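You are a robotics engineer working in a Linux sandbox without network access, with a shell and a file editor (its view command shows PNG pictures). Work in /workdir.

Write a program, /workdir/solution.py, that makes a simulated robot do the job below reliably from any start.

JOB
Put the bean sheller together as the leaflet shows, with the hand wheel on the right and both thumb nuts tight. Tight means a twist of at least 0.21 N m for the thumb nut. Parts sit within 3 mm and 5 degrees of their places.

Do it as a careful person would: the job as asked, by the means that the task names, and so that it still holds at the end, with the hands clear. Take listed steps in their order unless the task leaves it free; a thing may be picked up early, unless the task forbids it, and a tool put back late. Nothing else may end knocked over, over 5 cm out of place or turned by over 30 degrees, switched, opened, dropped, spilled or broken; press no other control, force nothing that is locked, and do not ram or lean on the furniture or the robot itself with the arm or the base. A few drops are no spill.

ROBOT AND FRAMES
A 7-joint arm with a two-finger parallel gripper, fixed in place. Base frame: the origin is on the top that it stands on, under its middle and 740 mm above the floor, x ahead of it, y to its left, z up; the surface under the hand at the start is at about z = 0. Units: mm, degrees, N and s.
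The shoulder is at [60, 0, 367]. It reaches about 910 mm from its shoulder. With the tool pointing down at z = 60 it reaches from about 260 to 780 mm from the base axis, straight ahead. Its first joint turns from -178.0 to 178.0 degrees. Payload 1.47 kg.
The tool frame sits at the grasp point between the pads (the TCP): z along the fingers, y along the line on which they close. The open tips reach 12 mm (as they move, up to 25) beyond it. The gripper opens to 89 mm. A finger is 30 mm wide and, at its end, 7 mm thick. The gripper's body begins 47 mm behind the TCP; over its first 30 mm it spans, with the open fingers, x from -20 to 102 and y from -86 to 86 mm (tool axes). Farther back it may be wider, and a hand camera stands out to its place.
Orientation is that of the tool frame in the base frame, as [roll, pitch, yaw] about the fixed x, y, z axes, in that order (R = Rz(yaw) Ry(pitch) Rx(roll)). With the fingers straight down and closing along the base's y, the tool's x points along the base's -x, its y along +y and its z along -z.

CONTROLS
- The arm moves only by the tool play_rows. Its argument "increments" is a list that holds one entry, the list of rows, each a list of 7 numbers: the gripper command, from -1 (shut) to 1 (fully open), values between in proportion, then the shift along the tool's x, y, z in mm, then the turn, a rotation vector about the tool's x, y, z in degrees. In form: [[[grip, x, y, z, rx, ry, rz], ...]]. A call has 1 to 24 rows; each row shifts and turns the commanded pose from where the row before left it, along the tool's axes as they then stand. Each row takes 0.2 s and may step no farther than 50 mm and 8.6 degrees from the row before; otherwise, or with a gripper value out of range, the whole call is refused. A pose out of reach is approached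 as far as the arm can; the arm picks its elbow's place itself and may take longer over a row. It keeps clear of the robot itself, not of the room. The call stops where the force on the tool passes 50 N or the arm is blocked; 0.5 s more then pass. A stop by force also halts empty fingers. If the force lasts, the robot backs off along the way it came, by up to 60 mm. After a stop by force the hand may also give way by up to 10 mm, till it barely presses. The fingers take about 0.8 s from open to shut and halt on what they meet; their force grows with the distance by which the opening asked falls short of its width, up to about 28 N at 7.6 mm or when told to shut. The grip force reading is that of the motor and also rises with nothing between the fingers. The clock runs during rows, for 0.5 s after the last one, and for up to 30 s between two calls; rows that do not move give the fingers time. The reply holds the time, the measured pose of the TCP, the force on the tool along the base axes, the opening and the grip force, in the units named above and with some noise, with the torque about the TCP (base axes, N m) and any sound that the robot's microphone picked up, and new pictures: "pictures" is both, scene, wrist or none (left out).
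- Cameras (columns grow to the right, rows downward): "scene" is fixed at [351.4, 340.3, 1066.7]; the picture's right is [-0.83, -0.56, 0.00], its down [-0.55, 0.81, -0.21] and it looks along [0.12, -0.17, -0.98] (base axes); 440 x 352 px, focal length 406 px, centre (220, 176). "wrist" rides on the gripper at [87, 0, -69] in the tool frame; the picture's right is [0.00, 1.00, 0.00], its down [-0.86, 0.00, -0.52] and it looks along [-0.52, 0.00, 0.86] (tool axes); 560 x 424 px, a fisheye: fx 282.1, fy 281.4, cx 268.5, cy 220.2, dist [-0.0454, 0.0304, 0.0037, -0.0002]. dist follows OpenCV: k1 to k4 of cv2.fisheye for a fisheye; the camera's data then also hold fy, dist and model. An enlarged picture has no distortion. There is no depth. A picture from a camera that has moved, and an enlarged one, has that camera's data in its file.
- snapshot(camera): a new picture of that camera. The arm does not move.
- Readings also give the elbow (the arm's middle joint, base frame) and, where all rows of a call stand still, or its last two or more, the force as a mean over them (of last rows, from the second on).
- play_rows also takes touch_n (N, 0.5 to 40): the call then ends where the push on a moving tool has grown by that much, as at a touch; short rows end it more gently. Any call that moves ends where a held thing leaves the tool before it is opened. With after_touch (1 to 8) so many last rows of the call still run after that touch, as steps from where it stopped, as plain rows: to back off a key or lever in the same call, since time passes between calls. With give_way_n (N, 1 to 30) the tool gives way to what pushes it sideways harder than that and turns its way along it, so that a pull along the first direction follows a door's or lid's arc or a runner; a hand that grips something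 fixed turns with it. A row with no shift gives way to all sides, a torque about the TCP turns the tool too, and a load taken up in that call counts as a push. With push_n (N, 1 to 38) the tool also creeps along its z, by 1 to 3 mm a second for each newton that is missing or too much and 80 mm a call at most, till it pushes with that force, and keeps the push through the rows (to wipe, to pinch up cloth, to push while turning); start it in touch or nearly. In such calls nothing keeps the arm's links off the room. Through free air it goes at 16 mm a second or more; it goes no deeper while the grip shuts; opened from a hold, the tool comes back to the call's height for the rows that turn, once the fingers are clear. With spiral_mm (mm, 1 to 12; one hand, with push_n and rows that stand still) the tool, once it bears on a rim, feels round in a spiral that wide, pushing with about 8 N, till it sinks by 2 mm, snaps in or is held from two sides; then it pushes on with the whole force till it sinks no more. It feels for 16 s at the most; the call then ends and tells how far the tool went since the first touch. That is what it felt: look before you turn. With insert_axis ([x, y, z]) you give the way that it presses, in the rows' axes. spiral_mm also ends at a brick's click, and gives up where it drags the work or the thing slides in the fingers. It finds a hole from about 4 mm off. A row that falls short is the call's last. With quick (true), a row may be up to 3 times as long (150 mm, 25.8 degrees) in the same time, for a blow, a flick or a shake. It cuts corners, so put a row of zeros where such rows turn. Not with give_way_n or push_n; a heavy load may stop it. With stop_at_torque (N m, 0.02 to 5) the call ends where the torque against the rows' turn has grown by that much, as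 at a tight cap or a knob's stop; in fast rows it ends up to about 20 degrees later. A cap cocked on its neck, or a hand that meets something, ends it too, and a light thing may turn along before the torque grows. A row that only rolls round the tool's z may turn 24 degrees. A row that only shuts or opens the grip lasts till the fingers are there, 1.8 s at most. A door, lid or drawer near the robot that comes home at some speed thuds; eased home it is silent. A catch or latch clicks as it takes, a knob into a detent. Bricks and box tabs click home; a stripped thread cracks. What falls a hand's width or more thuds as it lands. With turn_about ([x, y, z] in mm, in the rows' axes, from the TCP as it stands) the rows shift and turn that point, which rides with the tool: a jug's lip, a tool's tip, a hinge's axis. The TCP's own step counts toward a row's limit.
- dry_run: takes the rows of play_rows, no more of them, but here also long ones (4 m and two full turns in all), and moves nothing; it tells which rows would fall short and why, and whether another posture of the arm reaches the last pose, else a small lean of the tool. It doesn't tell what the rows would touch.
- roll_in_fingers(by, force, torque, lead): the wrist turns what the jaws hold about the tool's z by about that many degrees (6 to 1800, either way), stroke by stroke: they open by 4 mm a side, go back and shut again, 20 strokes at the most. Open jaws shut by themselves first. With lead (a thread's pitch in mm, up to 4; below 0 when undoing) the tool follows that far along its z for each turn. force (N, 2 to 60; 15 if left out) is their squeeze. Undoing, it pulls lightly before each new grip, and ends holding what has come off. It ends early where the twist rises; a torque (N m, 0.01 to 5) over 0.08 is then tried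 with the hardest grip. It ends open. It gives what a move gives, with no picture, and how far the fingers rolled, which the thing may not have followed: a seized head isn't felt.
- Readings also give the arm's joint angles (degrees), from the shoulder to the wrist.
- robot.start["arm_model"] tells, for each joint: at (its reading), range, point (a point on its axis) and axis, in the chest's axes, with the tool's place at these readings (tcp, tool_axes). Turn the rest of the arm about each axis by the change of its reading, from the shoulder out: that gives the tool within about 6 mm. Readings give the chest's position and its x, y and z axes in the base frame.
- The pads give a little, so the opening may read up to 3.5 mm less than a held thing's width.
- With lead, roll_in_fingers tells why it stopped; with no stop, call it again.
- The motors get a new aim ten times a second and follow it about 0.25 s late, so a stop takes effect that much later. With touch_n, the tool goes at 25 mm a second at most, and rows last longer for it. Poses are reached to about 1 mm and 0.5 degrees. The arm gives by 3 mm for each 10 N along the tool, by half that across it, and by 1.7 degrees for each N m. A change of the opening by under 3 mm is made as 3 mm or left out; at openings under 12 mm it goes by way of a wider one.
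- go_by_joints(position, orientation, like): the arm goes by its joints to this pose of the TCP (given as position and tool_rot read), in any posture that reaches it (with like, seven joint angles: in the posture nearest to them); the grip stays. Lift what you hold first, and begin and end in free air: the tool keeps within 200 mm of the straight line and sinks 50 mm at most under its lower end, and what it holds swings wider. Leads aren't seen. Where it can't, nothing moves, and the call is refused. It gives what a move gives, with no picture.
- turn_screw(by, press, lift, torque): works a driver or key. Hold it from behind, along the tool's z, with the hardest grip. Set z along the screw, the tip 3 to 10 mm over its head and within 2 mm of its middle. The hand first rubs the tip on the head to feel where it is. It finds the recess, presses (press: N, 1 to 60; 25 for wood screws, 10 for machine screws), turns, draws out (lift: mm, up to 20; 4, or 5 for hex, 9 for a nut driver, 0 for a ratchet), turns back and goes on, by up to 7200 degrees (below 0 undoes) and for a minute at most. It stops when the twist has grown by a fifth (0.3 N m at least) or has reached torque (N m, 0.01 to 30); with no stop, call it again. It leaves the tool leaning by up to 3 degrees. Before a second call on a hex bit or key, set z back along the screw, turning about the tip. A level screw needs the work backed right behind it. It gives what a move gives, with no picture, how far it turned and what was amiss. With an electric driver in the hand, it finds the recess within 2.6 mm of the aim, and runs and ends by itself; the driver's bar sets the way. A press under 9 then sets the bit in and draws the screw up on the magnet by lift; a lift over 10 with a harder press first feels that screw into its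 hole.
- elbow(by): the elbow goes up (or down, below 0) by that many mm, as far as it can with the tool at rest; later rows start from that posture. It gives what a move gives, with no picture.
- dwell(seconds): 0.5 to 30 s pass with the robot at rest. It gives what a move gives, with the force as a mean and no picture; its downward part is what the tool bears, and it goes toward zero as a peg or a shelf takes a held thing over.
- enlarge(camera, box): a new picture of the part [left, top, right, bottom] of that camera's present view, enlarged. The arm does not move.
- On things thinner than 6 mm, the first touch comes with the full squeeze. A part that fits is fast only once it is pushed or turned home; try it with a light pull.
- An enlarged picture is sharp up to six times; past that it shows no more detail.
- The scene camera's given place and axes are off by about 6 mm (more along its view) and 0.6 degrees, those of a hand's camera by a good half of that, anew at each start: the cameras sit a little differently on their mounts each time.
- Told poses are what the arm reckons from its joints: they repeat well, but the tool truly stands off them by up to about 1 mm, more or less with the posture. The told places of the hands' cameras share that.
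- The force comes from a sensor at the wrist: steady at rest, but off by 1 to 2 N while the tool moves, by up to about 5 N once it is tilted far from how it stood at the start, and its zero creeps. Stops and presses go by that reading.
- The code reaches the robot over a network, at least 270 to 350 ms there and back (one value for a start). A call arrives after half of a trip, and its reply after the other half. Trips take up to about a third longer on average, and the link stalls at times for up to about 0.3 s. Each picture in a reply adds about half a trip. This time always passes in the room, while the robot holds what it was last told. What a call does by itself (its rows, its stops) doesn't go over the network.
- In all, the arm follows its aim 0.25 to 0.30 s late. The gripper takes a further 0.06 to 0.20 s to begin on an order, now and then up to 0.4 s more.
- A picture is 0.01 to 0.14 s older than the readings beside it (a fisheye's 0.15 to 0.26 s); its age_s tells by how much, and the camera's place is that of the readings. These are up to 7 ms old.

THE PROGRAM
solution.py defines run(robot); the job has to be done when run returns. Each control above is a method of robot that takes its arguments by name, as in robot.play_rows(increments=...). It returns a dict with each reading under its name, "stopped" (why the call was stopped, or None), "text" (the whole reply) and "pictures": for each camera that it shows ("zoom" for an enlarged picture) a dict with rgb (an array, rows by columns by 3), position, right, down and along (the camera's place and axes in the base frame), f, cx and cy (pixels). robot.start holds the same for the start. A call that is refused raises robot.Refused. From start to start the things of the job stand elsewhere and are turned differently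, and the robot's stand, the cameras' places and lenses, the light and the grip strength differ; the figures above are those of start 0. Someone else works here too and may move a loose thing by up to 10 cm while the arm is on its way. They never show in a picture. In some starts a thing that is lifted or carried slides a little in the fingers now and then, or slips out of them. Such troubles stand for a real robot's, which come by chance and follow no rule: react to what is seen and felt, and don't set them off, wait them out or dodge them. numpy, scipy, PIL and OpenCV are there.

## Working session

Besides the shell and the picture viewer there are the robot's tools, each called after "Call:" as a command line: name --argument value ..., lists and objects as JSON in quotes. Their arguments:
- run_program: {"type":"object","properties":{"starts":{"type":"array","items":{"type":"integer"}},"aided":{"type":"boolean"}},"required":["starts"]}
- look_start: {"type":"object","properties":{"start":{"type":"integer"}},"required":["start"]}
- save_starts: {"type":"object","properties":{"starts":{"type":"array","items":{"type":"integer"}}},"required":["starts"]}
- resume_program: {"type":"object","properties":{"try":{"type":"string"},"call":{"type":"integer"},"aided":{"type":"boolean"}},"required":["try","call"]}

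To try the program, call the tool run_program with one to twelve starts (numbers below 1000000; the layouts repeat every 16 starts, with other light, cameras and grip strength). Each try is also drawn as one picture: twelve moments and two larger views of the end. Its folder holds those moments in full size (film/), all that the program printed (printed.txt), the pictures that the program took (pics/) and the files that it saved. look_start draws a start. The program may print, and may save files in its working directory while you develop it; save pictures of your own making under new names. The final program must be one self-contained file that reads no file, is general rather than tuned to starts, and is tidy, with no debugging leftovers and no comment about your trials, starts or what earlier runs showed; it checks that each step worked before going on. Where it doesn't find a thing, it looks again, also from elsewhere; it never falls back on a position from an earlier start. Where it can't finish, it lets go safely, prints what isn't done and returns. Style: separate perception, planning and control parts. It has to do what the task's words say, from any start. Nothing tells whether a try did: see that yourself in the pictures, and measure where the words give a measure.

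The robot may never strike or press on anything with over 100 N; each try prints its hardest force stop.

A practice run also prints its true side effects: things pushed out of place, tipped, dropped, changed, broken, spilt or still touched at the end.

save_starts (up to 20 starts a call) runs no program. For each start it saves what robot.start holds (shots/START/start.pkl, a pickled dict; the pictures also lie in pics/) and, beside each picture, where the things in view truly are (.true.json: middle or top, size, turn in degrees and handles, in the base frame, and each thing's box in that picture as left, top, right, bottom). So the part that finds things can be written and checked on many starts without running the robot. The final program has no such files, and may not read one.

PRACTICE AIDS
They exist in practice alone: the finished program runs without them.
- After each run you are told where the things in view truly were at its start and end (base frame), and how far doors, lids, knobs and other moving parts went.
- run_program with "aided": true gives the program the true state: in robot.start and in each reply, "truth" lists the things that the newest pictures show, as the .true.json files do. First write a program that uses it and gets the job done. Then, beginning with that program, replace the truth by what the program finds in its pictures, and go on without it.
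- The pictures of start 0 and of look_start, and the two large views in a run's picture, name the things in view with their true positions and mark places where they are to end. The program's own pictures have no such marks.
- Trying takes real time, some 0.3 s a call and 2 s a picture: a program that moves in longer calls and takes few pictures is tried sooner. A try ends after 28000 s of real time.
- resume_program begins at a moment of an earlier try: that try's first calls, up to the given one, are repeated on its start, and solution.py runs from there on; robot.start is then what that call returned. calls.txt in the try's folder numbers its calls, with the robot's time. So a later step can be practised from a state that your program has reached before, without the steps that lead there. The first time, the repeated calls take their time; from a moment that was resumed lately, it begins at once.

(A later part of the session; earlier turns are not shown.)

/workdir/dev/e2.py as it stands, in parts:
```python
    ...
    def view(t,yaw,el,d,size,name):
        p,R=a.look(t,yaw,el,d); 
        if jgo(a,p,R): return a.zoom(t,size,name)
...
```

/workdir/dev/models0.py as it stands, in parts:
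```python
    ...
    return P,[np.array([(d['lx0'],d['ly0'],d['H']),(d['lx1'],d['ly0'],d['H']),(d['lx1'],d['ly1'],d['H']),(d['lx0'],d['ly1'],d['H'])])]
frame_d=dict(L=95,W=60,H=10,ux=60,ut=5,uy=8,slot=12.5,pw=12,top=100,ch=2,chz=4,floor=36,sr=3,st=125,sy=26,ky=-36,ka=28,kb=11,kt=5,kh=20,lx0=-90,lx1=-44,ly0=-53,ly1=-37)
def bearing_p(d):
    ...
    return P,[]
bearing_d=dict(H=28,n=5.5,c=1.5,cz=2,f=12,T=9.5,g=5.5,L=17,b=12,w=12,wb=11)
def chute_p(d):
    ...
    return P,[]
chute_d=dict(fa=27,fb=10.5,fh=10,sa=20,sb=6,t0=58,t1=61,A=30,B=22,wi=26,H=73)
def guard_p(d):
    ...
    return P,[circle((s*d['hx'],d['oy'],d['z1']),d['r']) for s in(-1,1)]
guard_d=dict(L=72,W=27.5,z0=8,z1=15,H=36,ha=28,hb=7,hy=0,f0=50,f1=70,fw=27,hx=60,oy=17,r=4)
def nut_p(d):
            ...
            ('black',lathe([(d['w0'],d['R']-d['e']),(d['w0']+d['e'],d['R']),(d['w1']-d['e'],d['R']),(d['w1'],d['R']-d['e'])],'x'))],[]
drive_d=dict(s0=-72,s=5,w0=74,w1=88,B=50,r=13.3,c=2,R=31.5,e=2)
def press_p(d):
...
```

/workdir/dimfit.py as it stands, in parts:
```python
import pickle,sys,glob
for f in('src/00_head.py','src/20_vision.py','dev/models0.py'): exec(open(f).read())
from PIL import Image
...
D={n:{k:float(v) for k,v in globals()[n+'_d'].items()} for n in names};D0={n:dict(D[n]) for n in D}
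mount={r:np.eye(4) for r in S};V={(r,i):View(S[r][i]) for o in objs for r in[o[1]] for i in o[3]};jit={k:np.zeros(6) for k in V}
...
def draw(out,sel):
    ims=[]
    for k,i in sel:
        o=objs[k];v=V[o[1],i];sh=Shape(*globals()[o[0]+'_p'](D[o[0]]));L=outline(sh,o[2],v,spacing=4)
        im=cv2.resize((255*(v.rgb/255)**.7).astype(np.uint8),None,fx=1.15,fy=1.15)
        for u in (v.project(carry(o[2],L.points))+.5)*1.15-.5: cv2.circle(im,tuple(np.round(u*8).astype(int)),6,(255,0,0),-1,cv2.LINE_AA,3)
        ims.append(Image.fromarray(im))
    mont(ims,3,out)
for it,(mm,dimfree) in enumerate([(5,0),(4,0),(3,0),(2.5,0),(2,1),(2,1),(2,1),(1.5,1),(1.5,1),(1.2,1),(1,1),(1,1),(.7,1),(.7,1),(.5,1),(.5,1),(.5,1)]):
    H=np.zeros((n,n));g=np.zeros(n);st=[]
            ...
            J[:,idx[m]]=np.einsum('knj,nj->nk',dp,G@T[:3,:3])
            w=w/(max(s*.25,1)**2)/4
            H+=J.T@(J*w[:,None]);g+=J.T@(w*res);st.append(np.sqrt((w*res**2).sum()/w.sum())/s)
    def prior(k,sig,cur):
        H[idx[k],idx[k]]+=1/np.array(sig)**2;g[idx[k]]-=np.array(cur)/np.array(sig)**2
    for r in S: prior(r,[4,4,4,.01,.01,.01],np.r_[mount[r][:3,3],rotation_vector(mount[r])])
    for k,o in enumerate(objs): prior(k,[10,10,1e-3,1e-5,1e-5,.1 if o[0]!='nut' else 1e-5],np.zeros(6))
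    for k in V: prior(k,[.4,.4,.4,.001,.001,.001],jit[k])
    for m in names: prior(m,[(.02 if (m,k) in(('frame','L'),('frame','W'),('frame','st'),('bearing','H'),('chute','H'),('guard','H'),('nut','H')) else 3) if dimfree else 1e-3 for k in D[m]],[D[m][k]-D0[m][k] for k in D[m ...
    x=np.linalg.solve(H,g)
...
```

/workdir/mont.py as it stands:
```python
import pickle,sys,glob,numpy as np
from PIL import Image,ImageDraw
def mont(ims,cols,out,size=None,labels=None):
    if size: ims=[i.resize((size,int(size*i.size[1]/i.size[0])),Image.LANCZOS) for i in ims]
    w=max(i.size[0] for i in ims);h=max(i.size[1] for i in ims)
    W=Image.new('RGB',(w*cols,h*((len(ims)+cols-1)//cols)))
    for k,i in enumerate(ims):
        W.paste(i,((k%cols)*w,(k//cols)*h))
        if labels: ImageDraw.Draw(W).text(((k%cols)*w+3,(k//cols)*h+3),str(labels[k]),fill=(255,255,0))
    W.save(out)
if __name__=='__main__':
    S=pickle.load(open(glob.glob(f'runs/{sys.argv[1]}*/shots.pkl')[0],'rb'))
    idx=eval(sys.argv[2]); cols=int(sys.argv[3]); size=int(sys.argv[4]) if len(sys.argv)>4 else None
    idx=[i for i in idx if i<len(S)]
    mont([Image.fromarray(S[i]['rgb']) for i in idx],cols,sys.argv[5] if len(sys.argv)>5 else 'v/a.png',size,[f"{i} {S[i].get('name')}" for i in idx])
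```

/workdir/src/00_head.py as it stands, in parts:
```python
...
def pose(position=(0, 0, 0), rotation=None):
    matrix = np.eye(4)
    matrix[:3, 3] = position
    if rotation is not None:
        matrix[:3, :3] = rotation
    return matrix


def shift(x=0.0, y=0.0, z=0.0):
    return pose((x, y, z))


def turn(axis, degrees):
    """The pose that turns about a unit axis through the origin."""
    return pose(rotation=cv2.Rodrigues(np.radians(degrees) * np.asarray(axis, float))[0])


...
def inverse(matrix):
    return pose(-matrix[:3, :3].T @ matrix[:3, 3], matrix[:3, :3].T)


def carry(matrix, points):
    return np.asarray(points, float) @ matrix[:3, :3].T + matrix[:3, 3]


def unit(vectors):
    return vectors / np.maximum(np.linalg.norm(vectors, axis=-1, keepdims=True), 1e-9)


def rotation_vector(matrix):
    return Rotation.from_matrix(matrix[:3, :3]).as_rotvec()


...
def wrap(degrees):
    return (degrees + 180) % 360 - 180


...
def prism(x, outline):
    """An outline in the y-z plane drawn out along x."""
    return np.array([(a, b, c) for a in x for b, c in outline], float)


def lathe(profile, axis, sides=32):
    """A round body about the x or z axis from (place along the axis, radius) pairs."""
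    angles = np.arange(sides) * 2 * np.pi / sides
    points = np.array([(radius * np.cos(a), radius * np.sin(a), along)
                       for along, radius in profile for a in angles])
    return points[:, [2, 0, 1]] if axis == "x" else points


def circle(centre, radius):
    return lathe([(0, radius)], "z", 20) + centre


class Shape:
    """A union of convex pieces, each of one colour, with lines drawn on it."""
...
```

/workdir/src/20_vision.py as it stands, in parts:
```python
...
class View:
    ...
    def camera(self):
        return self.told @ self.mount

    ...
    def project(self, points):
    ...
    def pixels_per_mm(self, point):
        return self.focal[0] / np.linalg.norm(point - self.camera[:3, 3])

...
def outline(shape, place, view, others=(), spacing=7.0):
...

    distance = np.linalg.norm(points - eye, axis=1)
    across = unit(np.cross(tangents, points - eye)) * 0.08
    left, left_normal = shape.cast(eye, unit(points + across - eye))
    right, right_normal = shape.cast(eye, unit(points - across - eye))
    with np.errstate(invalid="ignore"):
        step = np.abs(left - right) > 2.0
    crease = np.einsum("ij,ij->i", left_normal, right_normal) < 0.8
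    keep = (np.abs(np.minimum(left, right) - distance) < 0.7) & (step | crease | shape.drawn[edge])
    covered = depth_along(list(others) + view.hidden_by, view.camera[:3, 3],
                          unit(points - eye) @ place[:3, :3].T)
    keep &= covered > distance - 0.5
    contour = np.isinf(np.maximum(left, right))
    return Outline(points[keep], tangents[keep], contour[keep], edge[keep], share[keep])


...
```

View /workdir/v/a.png

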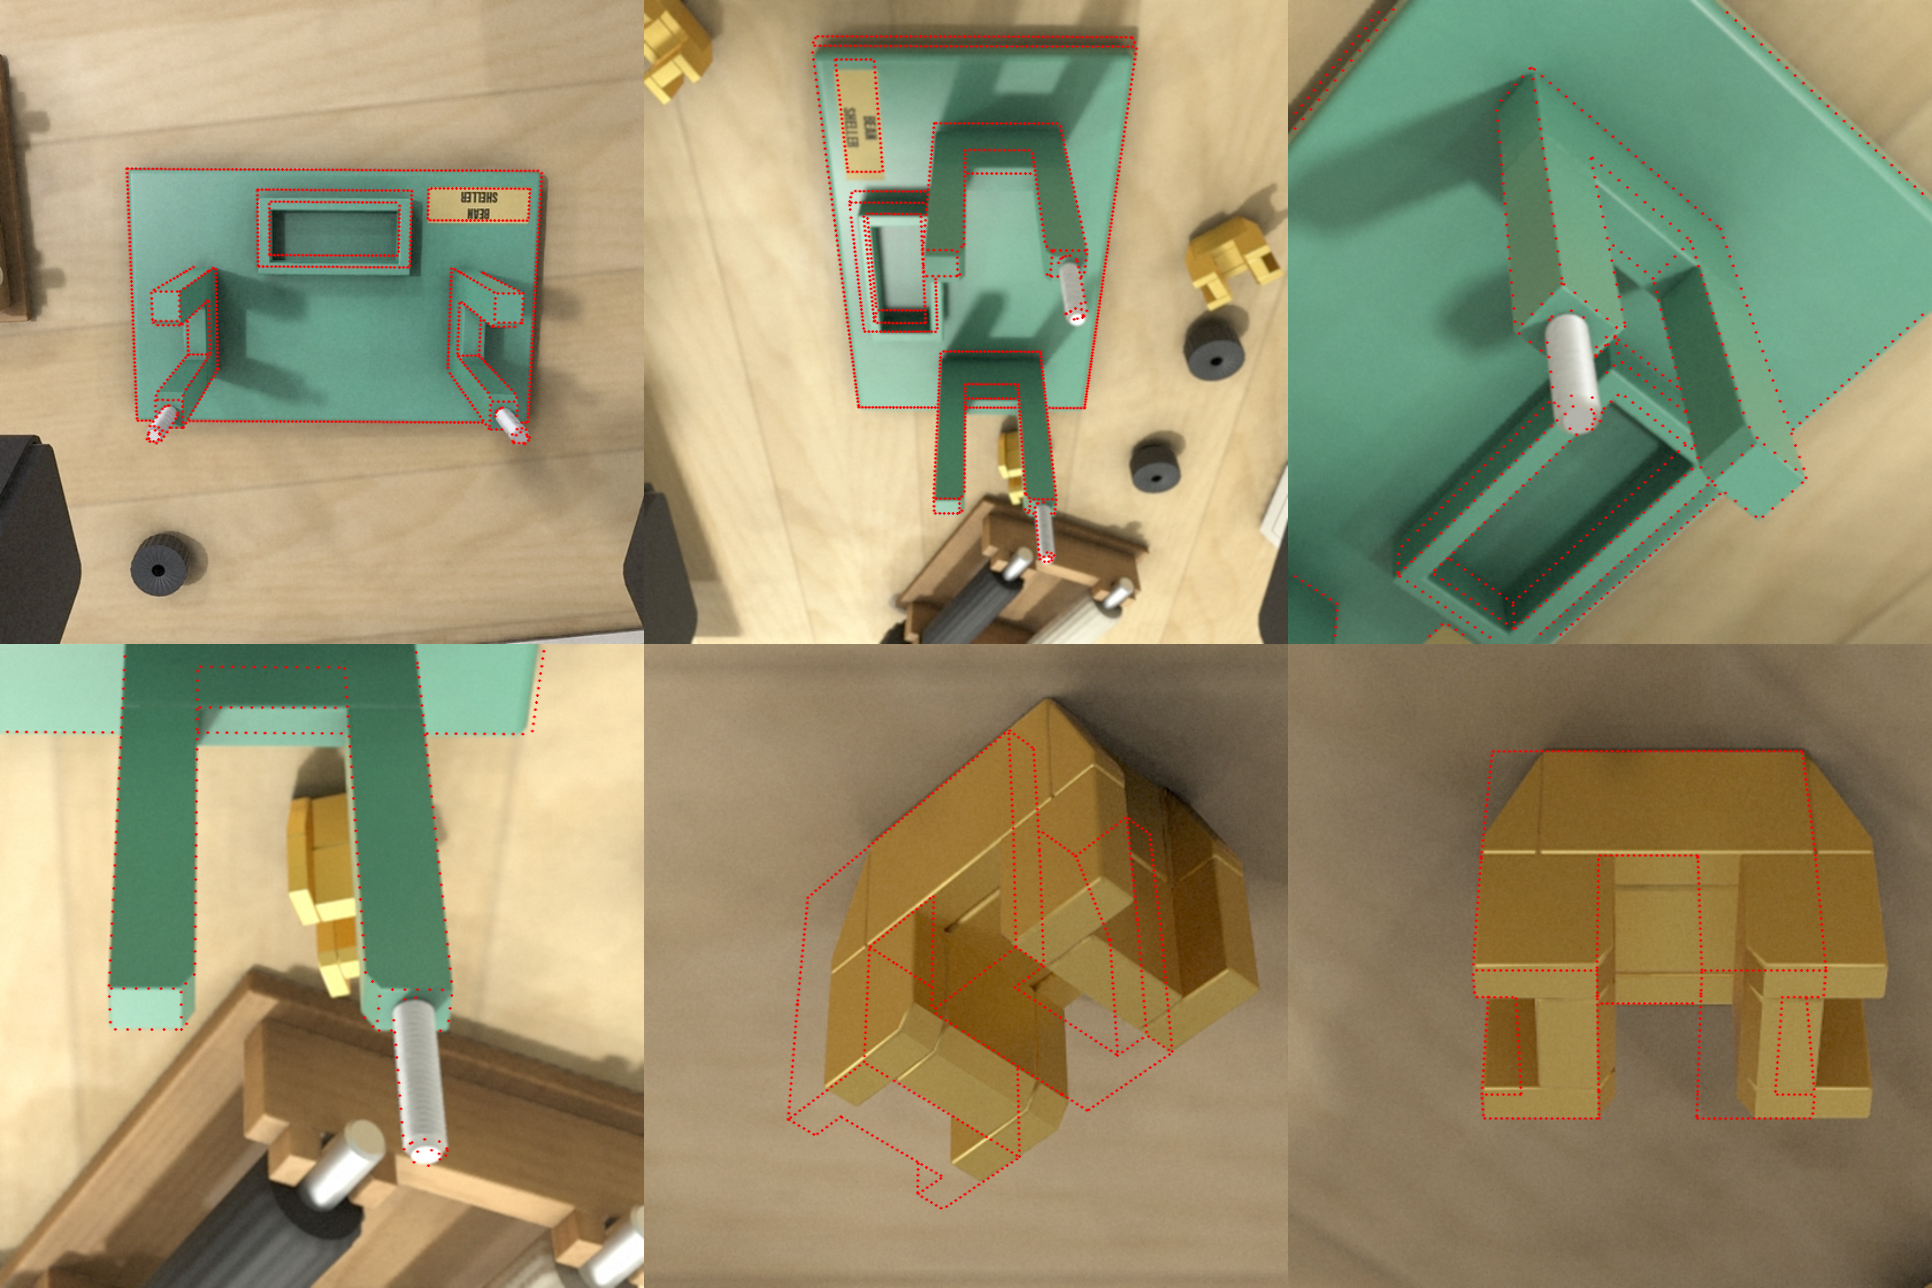

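View /workdir/v/b.png

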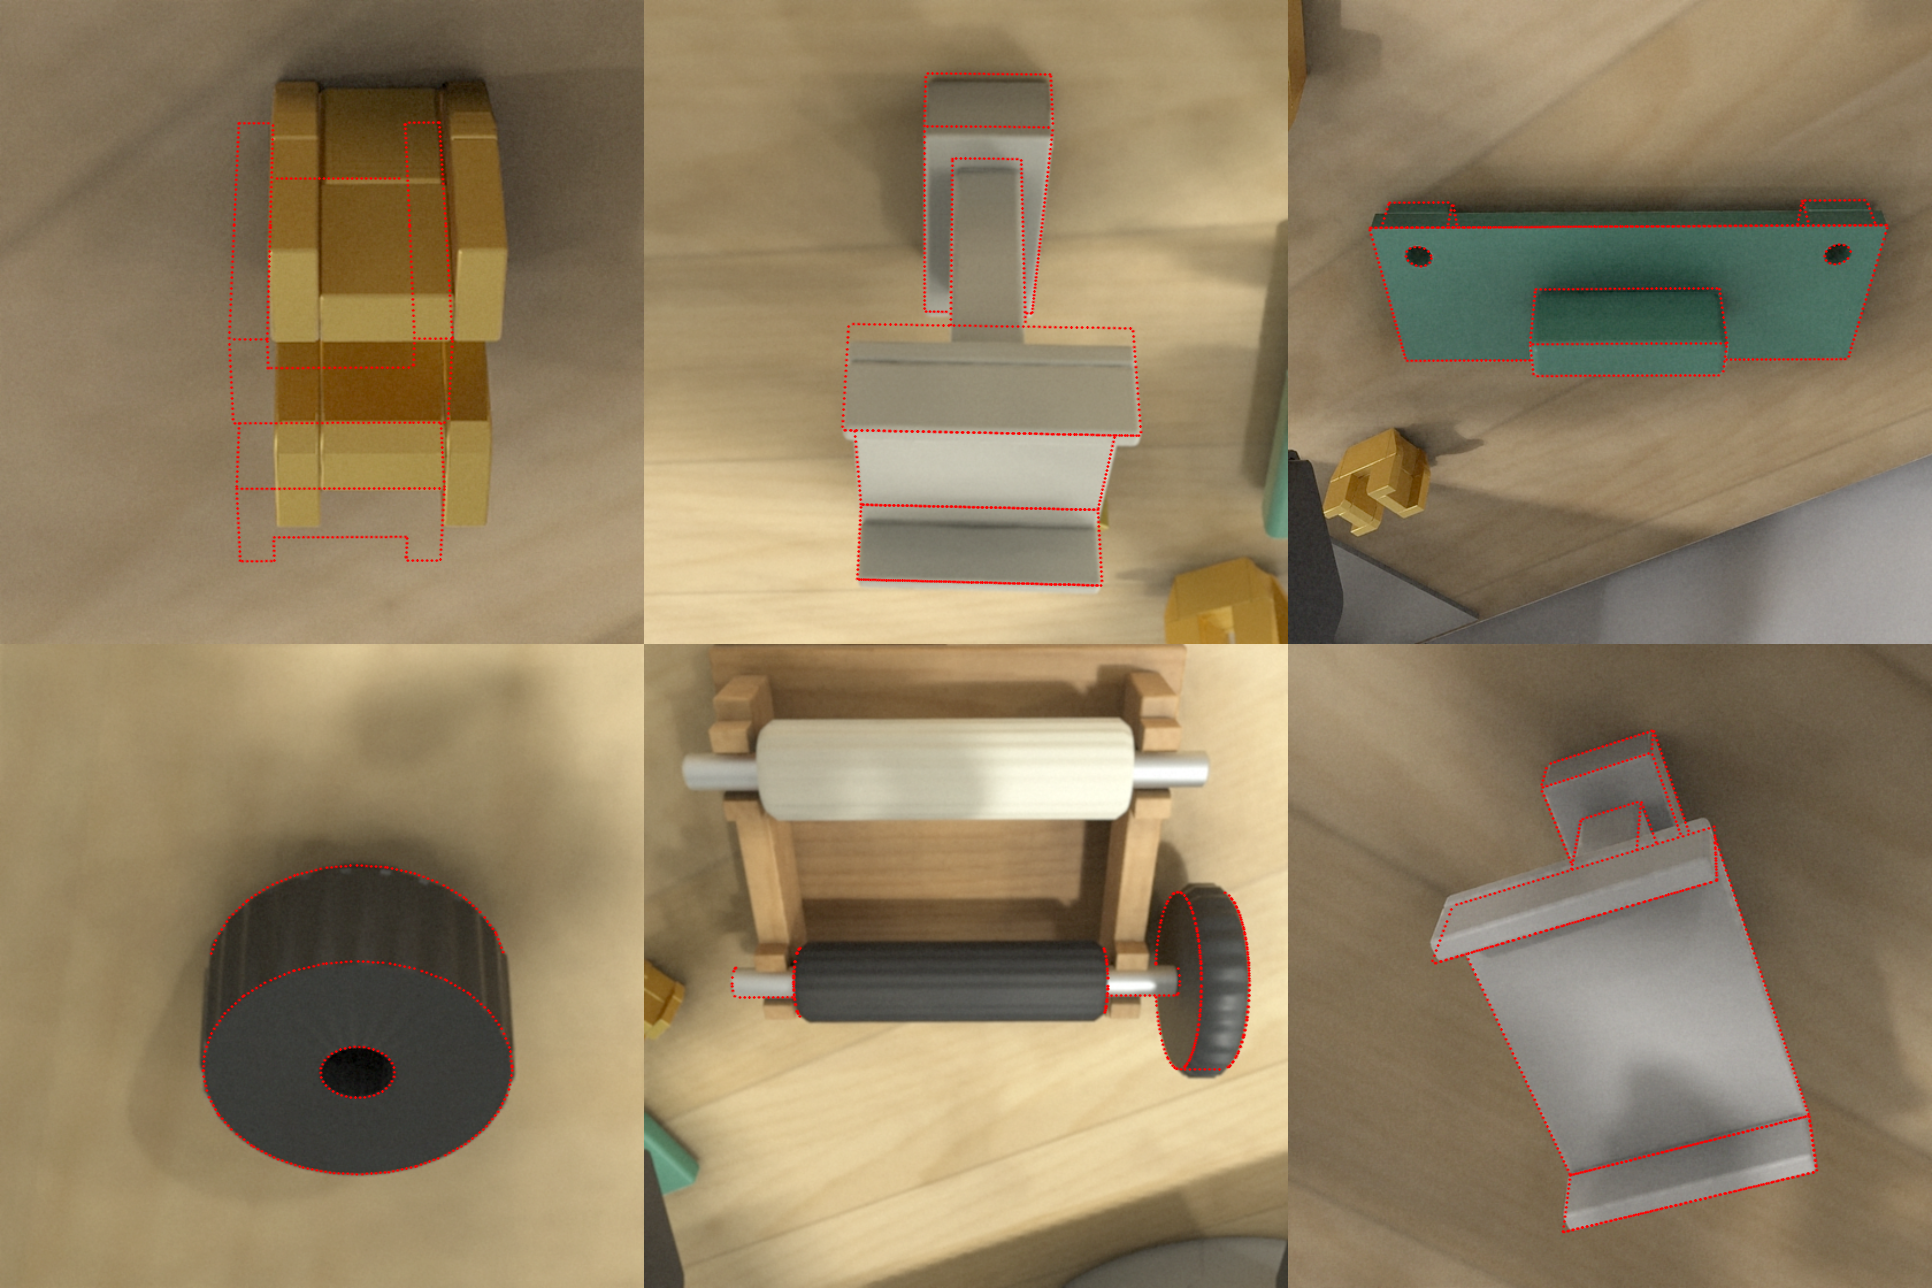

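```bash
cd /workdir; python3 - <<'E'
s=open('src/20_vision.py').read()
s=s.replace("keep = (np.abs(np.minimum(left, right) - distance) < 0.7) & (step | crease | shape.drawn[edge])","keep = (np.maximum(left, right) > distance - 0.4) & (step | crease | shape.drawn[edge])")
s+='''

class EdgeField:
    """How well each place of a picture suits an edge of each direction, within `slack` pixels."""
    DIRECTIONS = 8

    def __init__(self, view, slack):
        self.view = view
        self.shrink = min(1.0, 1.5 / slack)
        small = cv2.resize(view.smooth, None, fx=self.shrink, fy=self.shrink, interpolation=cv2.INTER_AREA)
        level = np.linalg.norm(small, axis=2) + 60
        along_x, along_y = (cv2.Sobel(small, -1, *order) / 8 for order in ((1, 0), (0, 1)))
        whole = (along_x ** 2 + along_y ** 2).sum(2) + 1e-6
        maps = []
        for angle in np.arange(self.DIRECTIONS) * np.pi / self.DIRECTIONS:
            power = ((np.cos(angle) * along_x + np.sin(angle) * along_y) ** 2).sum(2)
            contrast = np.sqrt(power) / level
            suits = (contrast ** 2 / (contrast ** 2 + 0.025 ** 2) * (power / whole) ** 3).astype(np.float32)
            maps.append(cv2.GaussianBlur(suits, (0, 0), 0.6 * slack * self.shrink))
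        self.maps = np.array(maps)

    def scores(self, lines, places):
        """The mean suit of an outline at each of several poses that differ little."""
        points = np.einsum("pij,nj->pni", places[:, :3, :3], lines.points) + places[:, None, :3, 3]
        pixels = self.view.project(points)
        middle = len(places) // 2
        along = self.view.project(points[middle] + 0.1 * lines.tangents @ places[middle, :3, :3].T) - pixels[middle]
        direction = np.round(np.arctan2(along[:, 0], -along[:, 1]) / np.pi * self.DIRECTIONS).astype(int)
        cells = np.clip(((pixels + 0.5) * self.shrink).astype(int), 0, np.array(self.maps.shape[:0:-1]) - 1)
        return self.maps[direction % self.DIRECTIONS, cells[..., 1], cells[..., 0]].mean(1)
'''
open('src/20_vision.py','w').write(s)
s=open('dev/models0.py').read()
s=s.replace("uy=8,","uy=10,").replace("floor=36","floor=41").replace("sy=26,ky=-36,ka=28,kb=11,kt=5,kh=20,lx0=-90,lx1=-44,ly0=-53,ly1=-37","sy=28.5,ky=-33,ka=29,kb=11.7,kt=5,kh=24,lx0=-90,lx1=-44,ly0=-53,ly1=-37").replace("top=100,ch=2,chz=4","top=101,ch=2,chz=3")
s=s.replace("fa=27,fb=10.5,fh=10,","fa=28.5,fb=11,fh=12,").replace("z0=8,z1=15,H=36,ha=28,hb=7,hy=0","z0=6,z1=14,H=36,ha=28,hb=7,hy=-2.5").replace("cz=2,f=12","cz=2,f=14").replace("r=13.3,c=2,R=31.5","r=13.3,c=2,R=31.5")
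open('dev/models0.py','w').write(s)
s=open('dimfit.py').read()
s=s.replace("for it,(mm,dimfree) in enumerate([(5,0),(4,0),(3,0),(2.5,0),(2,1),(2,1),(2,1),(1.5,1),(1.5,1),","""T0=[o[2].copy() for o in objs]
for k,(m,r,T,ii) in enumerate(objs):
    sh=Shape(*globals()[m+'_p'](D[m]))
    for i in ii:
        v=V[r,i];L=outline(sh,T,v);s=v.pixels_per_mm(T[:3,3]);F=EdgeField(v,max(.6*s,1.5));g=np.arange(-7,7.1,.5)
        c=np.array([(a,b,0) for a in g for b in g]);sc=F.scores(L,np.array([pose(-v.camera[:3,:3]@x)@T for x in c]));jit[r,i][:3]=c[sc.argmax()]
for r in S:
    m=np.median([jit[k][:3] for k in V if k[0]==r],0);mount[r]=pose(m)
    for k in V:
        if k[0]==r: jit[k][:3]-=m
print({k:tuple(map(float,j[:2])) for k,j in jit.items()})
for it,(mm,dimfree) in enumerate([(1.5,0),(1.5,0),(1.5,0),(1.5,0),(1.2,1),(1.2,1),""")
s=s.replace("prior(k,[10,10,1e-3,1e-5,1e-5,.1 if o[0]!='nut' else 1e-5],np.zeros(6))","prior(k,[.5,.5,1e-3,1e-5,1e-5,.01 if o[0]!='nut' else 1e-5],np.r_[o[2][:3,3]-T0[k][:3,3],rotation_vector(o[2]@inverse(T0[k]))])")
s=s.replace("else 3) if dimfree","else .5) if dimfree").replace("w=w/(max(s*.25,1)**2)/4","w=w/(max(s*.2,.7)**2)/4").replace("mont(ims,3,out)","mont(ims,3,out,560)")
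open('dimfit.py','w').write(s)
E
time python3 dimfit.py
```

```text
{('004', 13): (0.5, -1.0), ('004', 14): (0.5, -0.5), ('004', 15): (0.0, -1.5), ('004', 16): (0.0, -1.0), ('004', 17): (0.0, -0.5), ('004', 18): (0.0, 0.5), ('004', 19): (0.0, 0.0), ('004', 20): (-0.5, 0.0), ('004', 21): (0.0, 0.0), ('004', 22): (0.0, 0.5), ('004', 24): (0.0, 0.5), ('004', 25): (-0.5, 1.0), ('004', 26): (-1.0, -0.5), ('004', 27): (-0.5, 1.0), ('008', 10): (0.0, 0.25), ('008', 11): (0.0, 0.25), ('008', 12): (1.5, -0.75), ('008', 13): (1.5, -2.25), ('008', 14): (1.0, -1.75), ('008', 15): (-1.0, 0.75), ('008', 16): (0.5, 0.75), ('008', 17): (0.0, -0.25), ('008', 8): (-0.5, 0.75), ('008', 9): (-0.5, 0.75), ('008', 6): (0.0, 0.75), ('008', 7): (0.5, 0.75), ('008', 0): (-0.5, -0.25), ('008', 1): (0.5, -0.25), ('008', 2): (-0.5, -0.75), ('008', 3): (2.0, -0.75), ('008', 4): (0.0, 1.25), ('008', 5): (-0.5, -1.25)}
[0.22 0.27 0.27 0.27 0.07 0.09 0.11 0.09 0.13 0.1  0.14 0.14 0.16 0.17 0.27 0.31 0.26 0.09 0.16 0.3  0.18 0.14 0.11 0.14 0.14 0.13 0.16 0.12 0.13 0.22 0.17 0.17 0.16
 0.17 0.17 0.17 0.32 0.28]
004 [-5.17  4.64 -4.52] [ 0.05  0.06 -0.02]
008 [-1.86 -1.53 -2.41] [ 0.11 -0.12 -0.27]
frame [ 288.8  -174.99    0.  ] -96.21
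bearing [400.82  79.3   -0.  ] -132.83
chute [262.84 148.04  -0.  ] 51.07
guard [529.42 258.28  -0.  ] 53.55
frame [321.2  249.58   0.  ] -89.94
chute [403.24 408.02  -0.  ] -6.54
nut [427.59 105.66  -0.  ] 0.0
drive [322.7   -5.94  36.  ] -116.53
press [387.82 -38.28  36.  ] -116.55
bearing [437.26 253.7   -0.  ] 125.89
jit [0.16 0.33 0.27] [0.05 0.02 0.02]
frame {'L': 95.01, 'W': 59.99, 'H': 12.59, 'ux': 60.56, 'ut': 4.85, 'uy': 10.17, 'slot': 12.57, 'pw': 12.56, 'top': 101.04, 'ch': 1.97, 'chz': 3.0, 'floor': 43.32, 'sr': 3.02, 'st': 125.0, 'sy': 29.93, 'ky': -30.3, 'ka': 29.04, 'kb': 11.88, 'kt': 5.05, 'kh': 26.28, 'lx0': -90.14, 'lx1': -43.52, 'ly0': -52.26, 'ly1': -36.48}
bearing {'H': 27.99, 'n': 5.47, 'c': 1.48, 'cz': 2.09, 'f': 13.79, 'T': 9.58, 'g': 5.63, 'L': 17.15, 'b': 12.46, 'w': 12.14, 'wb': 11.19}
chute {'fa': 27.97, 'fb': 11.16, 'fh': 13.46, 'sa': 19.52, 'sb': 6.14, 't0': 57.92, 't1': 61.06, 'A': 30.26, 'B': 22.14, 'wi': 26.33, 'H': 72.99}
guard {'L': 72.08, 'W': 27.51, 'z0': 6.98, 'z1': 13.71, 'H': 36.0, 'ha': 27.8, 'hb': 6.92, 'hy': -2.72, 'f0': 50.39, 'f1': 69.66, 'fw': 26.06, 'hx': 60.18, 'oy': 17.01, 'r': 3.68}
nut {'R': 13.94, 'z0': 5.74, 'H': 18.0, 'r': 8.0, 'h': 3.37}
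drive {'s0': -71.84, 's': 5.04, 'w0': 74.54, 'w1': 88.62, 'B': 49.62, 'r': 13.54, 'c': 0.17, 'R': 31.8, 'e': 2.44}
press {'s0': 72.05, 's': 5.02, 'B': 50.09, 'r': 13.63, 'c': 1.21}
real	0m19.387s
user	0m23.490s
sys	0m0.633s
```

View /workdir/v/a.png

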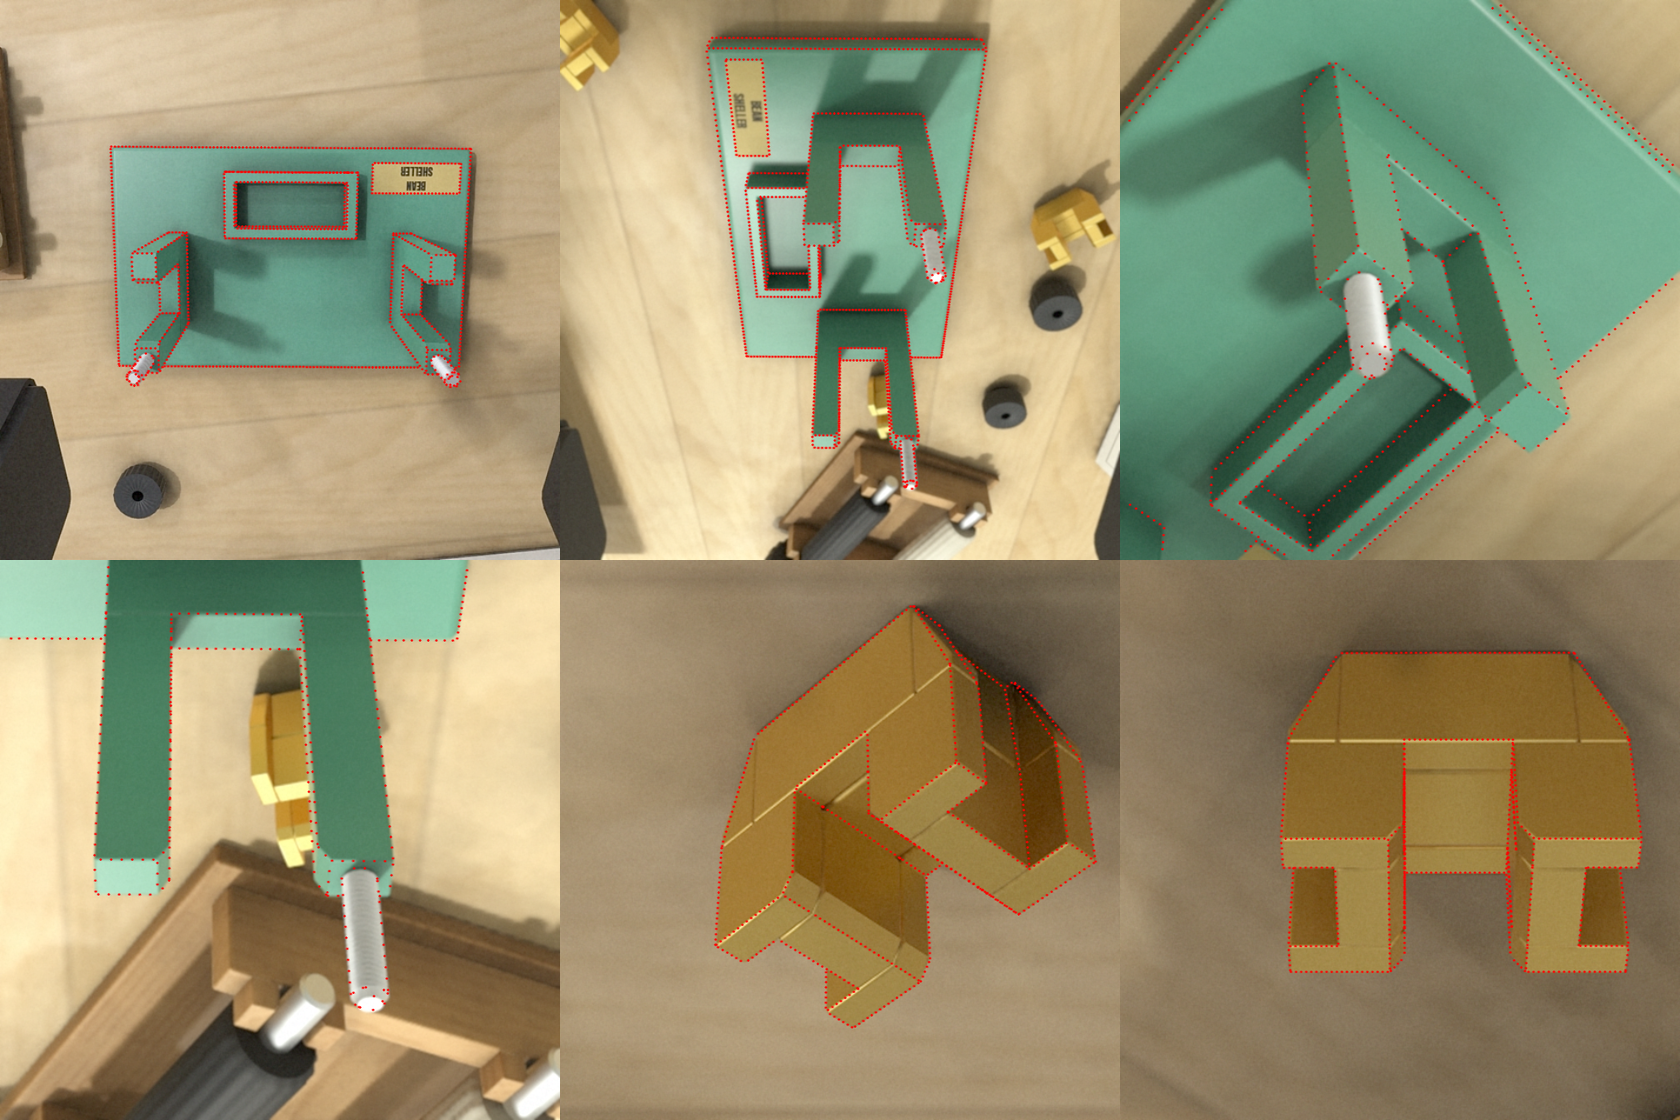

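View /workdir/v/b.png

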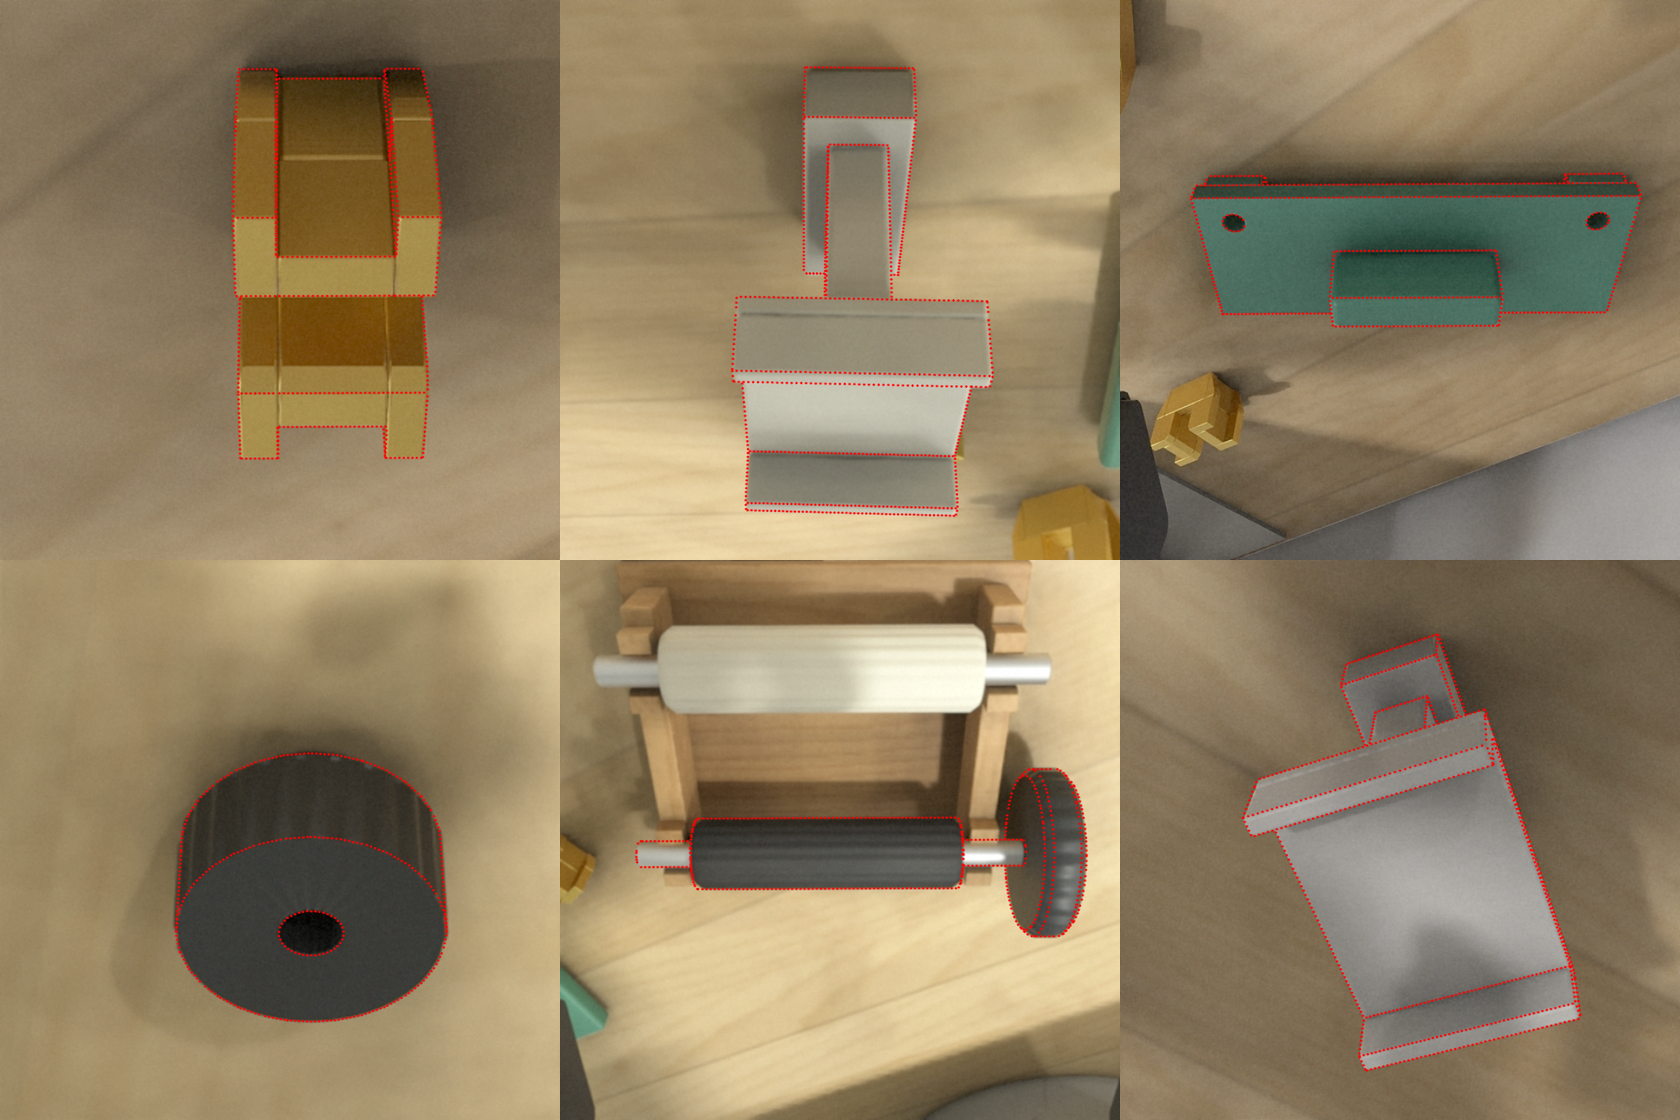

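```bash
cd /workdir; cat > src/10_shapes.py <<'E'


# --------------------------------------------------------------------------
# The shapes of the parts and of the robot
# --------------------------------------------------------------------------

# In the frame's own axes x runs along the rollers to the hand wheel, y to the back.
BASE_TOP, SLOT_FLOOR, POST_TOP, STUD_TOP = 12.0, 42.5, 100.5, 125.0
POST_X, SLOT_Y, STUD_Y, SOCKET_Y = 60.25, 10.0, 29.5, -30.0
BEARING_HEIGHT, SHAFT_HEIGHT = 28.0, 19.0
GUARD_TOP, GUARD_HOLE_Y = 14.0, 17.0


def frame_shape():
    pieces = [("green", np.vstack([box((-95, 95), (-60, 60), (0, BASE_TOP - 1)),
                                   box((-94.3, 94.3), (-59.3, 59.3), (BASE_TOP,))]))]
    for side in (-1, 1):
        x = (side * POST_X - 5, side * POST_X + 5)
        pieces.append(("green", box(x, (SLOT_Y - 25.2, SLOT_Y + 25.2), (BASE_TOP, SLOT_FLOOR))))
        for way in (-1, 1):
            post = [(12.5, SLOT_FLOOR), (25.2, SLOT_FLOOR), (25.2, POST_TOP), (14.5, POST_TOP), (12.5, POST_TOP - 3)]
            pieces.append(("green", prism(x, [(SLOT_Y + way * y, z) for y, z in post])))
        stud = lathe([(POST_TOP, 3), (STUD_TOP - 1, 3), (STUD_TOP, 2)], "z", 12)
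        pieces.append(("steel", stud + (side * POST_X, STUD_Y, 0)))
        pieces.append(("green", box((side * 29, side * 34), (SOCKET_Y - 17, SOCKET_Y + 17), (BASE_TOP, 26))))
        pieces.append(("green", box((-29, 29), (SOCKET_Y + side * 12, SOCKET_Y + side * 17), (BASE_TOP, 26))))
    label = np.array([(-90, -52, BASE_TOP), (-43.5, -52, BASE_TOP), (-43.5, -36.3, BASE_TOP), (-90, -36.3, BASE_TOP)])
    return Shape(pieces, [label])


def bearing_shape():
    pieces = []
    for x, wide, foot in (((-9.55, -5.6), 17.1, 12.4), ((5.6, 9.55), 17.1, 12.4), ((-5.6, 5.6), 12.1, 11.2)):
        pieces.append(("brass", prism(x, [(-foot, 0), (foot, 0), (wide, 14), (-wide, 14)])))
        for way in (-1, 1):
            ear = [(5.5, 14), (wide, 14), (wide, BEARING_HEIGHT), (7, BEARING_HEIGHT), (5.5, BEARING_HEIGHT - 2)]
            pieces.append(("brass", prism(x, [(way * y, z) for y, z in ear])))
    return Shape(pieces)


def roller_shape(colour, wheel):
    pieces = [("steel", lathe([(-72, 5), (74 if wheel else 72, 5)], "x", 12)),
              (colour, lathe([(-50, 11.6), (-48, 13.55), (48, 13.55), (50, 11.6)], "x", 24))]
    if wheel:
        pieces.append(("black", lathe([(74, 29.5), (76.4, 31.9), (85.6, 31.9), (88, 29.5)], "x")))
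    return Shape(pieces)


def chute_shape():
    pieces = [box((-28, 28), (-11.1, 11.1), (0, 13.6)), box((-19.7, 19.7), (-6.1, 6.1), (13.6, 58)),
              box((-30.1, 30.1), (-22.1, 22.1), (58, 61))]
    pieces += [box((side * 26.2, side * 30.1), (-22.1, 22.1), (61, 73)) for side in (-1, 1)]
    return Shape([("grey", piece) for piece in pieces])


def guard_shape():
    pieces = [box((-72, 72), (-27.5, 27.5), (7, GUARD_TOP)), box((-27.9, 27.9), (-9.6, 4.3), (GUARD_TOP, 36))]
    pieces += [box((side * 50.3, side * 70), (-26, 26), (0, 7)) for side in (-1, 1)]
    holes = [circle((side * POST_X, GUARD_HOLE_Y, GUARD_TOP), 3.7) for side in (-1, 1)]
    return Shape([("green", piece) for piece in pieces], holes)


def nut_shape():
    return Shape([("black", lathe([(5.8, 13.95), (18, 13.95)], "z")), ("black", lathe([(0, 8), (5.8, 8)], "z", 20))],
                 [circle((0, 0, 18), 3.4)])


def tip_reach(opening):
    """How far the finger tips stand beyond the TCP; the linkage swings them forward as they close."""
    return float(np.sqrt(54.7 ** 2 - (opening / 2 - 7.5) ** 2) - 29.2)


def finger_pieces(opening):
    half, tip = opening / 2, tip_reach(opening)
    link = [(half + 6, tip - 42), (half + 16, tip - 38), (half + 36, tip - 58), (min(half + 52, 87), tip - 70),
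            (min(half + 52, 87), tip - 82), (50, -92), (12, -47)]
    pieces = []
    for side in (-1, 1):
        pieces += [box((-15.5, 15.5), (side * half, side * (half + 7)), (tip - 42, tip)),
                   box((-8.5, 8.5), (side * (half + 7), side * (half + 13.5)), (tip - 45, tip - 9)),
                   prism((-15, 15), [(side * y, z) for y, z in link])]
    return pieces


HAND_BODY = np.vstack([box((-22, 22), (-51, 51), (-47,)), box((-37, 37), (-51, 51), (-130, -150))])
HAND_FITTINGS = [box((-59, -30), (-19, 19), (-122, -82)), box((72, 114), (-20, 20), (-106, -62)),
                 np.vstack([box((30,), (-8, 8), (-136, -112)), box((80,), (-8, 8), (-106, -84))]),
                 lathe([(-290, 48), (-150, 48)], "z", 12)]
STAND = Shape([("black", box((-143, 143), (-140, 218), (66, 102))),
               ("grey", lathe([(0, 125), (66, 125)], "z", 16)),
               ("grey", lathe([(102, 68), (430, 68)], "z", 16) + (60, 0, 0)),
               ("black", lathe([(102, 45), (1100, 45)], "z", 8) + (-100, 165, 0))])
E
cat > src/40_kin.py <<'E'


# --------------------------------------------------------------------------
# Planning: the arm's kinematics
# --------------------------------------------------------------------------

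SHOULDER = np.array([60.0, 0, 367])
JOINT_POINTS = SHOULDER + np.array([(0, 0, 0), (0, 0, 0), (0, 0, 293), (52.5, 0, 293), (-25, 0, 635.5),
                                    (-25, 0, 635.5), (-101, 0, 732.5)])
JOINT_AXES = np.array([Z, Y, Z, Y, Z, Y, Z])
JOINT_LOW = np.array([-165, -110, -165, 4, -168, -88, -166])
JOINT_HIGH = np.array([165, 112, 165, 179, 168, 168, 166])
TOOL_AT_ZERO = pose(SHOULDER + (-101, 0, 882.3), np.diag([-1.0, -1, 1]))
POINTING_DOWN = pose(rotation=np.diag([-1.0, 1, -1]))
CAMERA_ON_TOOL = pose((87, 0, -68.5), unit(np.array([Y, (-0.855, 0, -0.5185), (-0.5185, 0, 0.855)])).T)


def forward(joints):
    """The tool's pose and the joints' places for seven joint angles."""
    moved, places = np.eye(4), []
    for point, axis, angle in zip(JOINT_POINTS, JOINT_AXES, joints):
        places.append(carry(moved, point))
        moved = moved @ pose(point) @ turn(axis, angle) @ pose(-point)
    return moved @ TOOL_AT_ZERO, np.array(places)


def postures(tool):
    """Joint angles that reach a pose, one set for each of many angles of the last joint."""
    tool_x, tool_y, along = tool[:3, :3].T
    on_axis = tool[:3, 3] - 246.8 * along
    outward = on_axis - SHOULDER
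    in_plane = np.arctan2(-(outward @ tool_y), outward @ tool_x)
    last = np.tile(in_plane + np.radians(np.arange(-180, 180, 1.5)), 2)
    branch = np.repeat([1, -1], len(last) // 2)[:, None]
    offset = np.cos(last)[:, None] * tool_x - np.sin(last)[:, None] * tool_y
    sixth_axis = np.cross(offset, along)
    to_wrist = outward - 76 * offset
    span = np.linalg.norm(to_wrist, axis=1)
    upper, lower = np.hypot(293, 52.5), np.hypot(342.5, 77.5)
    with np.errstate(invalid="ignore"):
        fourth = (np.arccos((span ** 2 - upper ** 2 - lower ** 2) / (2 * upper * lower))
                  + np.arctan2(52.5, 293) + np.arctan2(77.5, 342.5))
        cos4, sin4 = np.cos(fourth)[:, None], np.sin(fourth)[:, None]
        across, ahead = 52.5 * cos4 - 293 * sin4 - 77.5, 52.5 * sin4 + 293 * cos4 + 342.5
        flat = to_wrist - sixth_axis * np.einsum("ij,ij->i", to_wrist, sixth_axis)[:, None]
        share = ahead / np.linalg.norm(flat, axis=1, keepdims=True)
        fifth_axis = unit(flat) * share + np.cross(sixth_axis, unit(flat)) * branch * np.sqrt(1 - share ** 2)
    forearm_x = (to_wrist - fifth_axis * ahead) / across
    fourth_axis = np.cross(fifth_axis, forearm_x)
    third_axis = fifth_axis * cos4 - forearm_x * sin4

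    def swing(start, end, axis):
        return np.arctan2((np.cross(start, end) * axis).sum(-1), (start * end).sum(-1))

    lean = np.where((np.cross(Z, third_axis) * fourth_axis).sum(1) >= 0, 1, -1)
    second_axis = unit(np.cross(Z, third_axis)) * lean[:, None]
    joints = wrap(np.degrees(np.stack([
        swing(Y, second_axis, Z), swing(Z, third_axis, second_axis), swing(second_axis, fourth_axis, third_axis),
        fourth, swing(fourth_axis, sixth_axis, fifth_axis), swing(fifth_axis, along, sixth_axis), last], 1)))
    return joints[((joints >= JOINT_LOW) & (joints <= JOINT_HIGH)).all(1)]


def awkwardness(joints):
    """How far postures are from the plain one: elbow up, wrist unturned, joints off their limits."""
    joints = np.atleast_2d(joints)
    room = np.minimum(joints - JOINT_LOW, JOINT_HIGH - joints)
    return ((joints[:, 2] / 25) ** 2 + np.minimum((joints[:, 4] / 45) ** 2, 5)
            + (np.maximum(1 - room / 12, 0) ** 2).sum(1) + 0.3 * (joints[:, 6] / 150) ** 2)


def posture(tool, near=None):
    """The best joint angles for a pose, or those nearest to given ones; None if out of reach."""
    options = postures(tool)
    if not len(options):
        return None
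    cost = awkwardness(options) if near is None else ((options - near) ** 2).sum(1)
    return options[cost.argmin()]
E
cat > t1.py <<'E'
for f in('00_head','10_shapes','40_kin'): exec(open(f'src/{f}.py').read())
import time
np.set_printoptions(suppress=True,precision=1,linewidth=150)
rng=np.random.default_rng(0)
for q in ([20,10,0,150,0,20,30],[20,-20,10,140,30,50,-100],[0,50,0,60,0,70,0],[19,16,5,156,160,-8,104]):
    T,_=forward(q);t=time.time();O=postures(T);p=posture(T);n=posture(T,np.array(q));print(q,len(O),p,n,np.abs(forward(p)[0]-T).max(),time.time()-t)
for r in (250,290,400,770):
  for yaw in (0,10,90,180): print(r,yaw,posture(shift(r,0,80)@turn(Z,yaw)@POINTING_DOWN))
E
python3 t1.py
```

```text
[20, 10, 0, 150, 0, 20, 30] 130 [ 20.  10.   0. 150.   0.  20.  30.] [ 20.  10.   0. 150.   0.  20.  30.] 2.2737367544323206e-13 0.0053005218505859375
[20, -20, 10, 140, 30, 50, -100] 142 [ 35.8 -19.9  -4.6 140.5  23.6  47.7 -95.1] [ 21.3 -19.9   8.8 140.   29.5  49.8 -99.6] 3.410605131648481e-13 0.00533294677734375
[0, 50, 0, 60, 0, 70, 0] 47 [ 0. 50.  0. 60.  0. 70.  0.] [ 0. 50.  0. 60.  0. 70.  0.] 0.0 0.010097026824951172
[19, 16, 5, 156, 160, -8, 104] 212 [-10.2   8.8   2.5 170.2 -98.    1.3 -29.4] [ 19.   16.    5.  156.  159.9  -8.  104.1] 6.821210263296962e-13 0.0055925846099853516
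250 0 [-13.5  12.3  20.1 155.7 161.7 -13.4  24. ]
250 10 [-13.5  12.3  20.1 155.7 161.7 -13.4  14. ]
250 90 [-13.5  12.3  20.1 155.7 161.7 -13.4 -66. ]
250 180 [  14.4   12.3  -21.4  155.8 -160.5  -13.5  154.5]
290 0 [-13.8  17.   19.8 147.8 160.3 -17.1  24. ]
290 10 [-25.7  -1.3  28.1 176.    6.9   5.2 165.5]
290 90 [  0.   -1.2  -0.  176.1   0.    5.1  90. ]
290 180 [  0.   -1.2   0.  176.1   0.    5.1   0. ]
400 0 [ 29.   13.4 -24.2 154.4  22.6  14.4 163.5]
400 10 [ 18.8  12.5 -15.6 154.9  14.4  13.5 159.5]
400 90 [  0.   11.8   0.  155.2   0.   13.   90. ]
400 180 [  0.   11.8   0.  155.2   0.   13.    0. ]
770 0 [ 17.3  78.8 -47.1  43.8  49.3  71.2 165. ]
770 10 [  5.2  71.3 -12.   46.2  12.7  63.4 165.5]
770 90 [ 0.  70.7  0.  46.5 -0.  62.8 90. ]
770 180 [ 0.  70.7  0.  46.5  0.  62.8  0. ]
```

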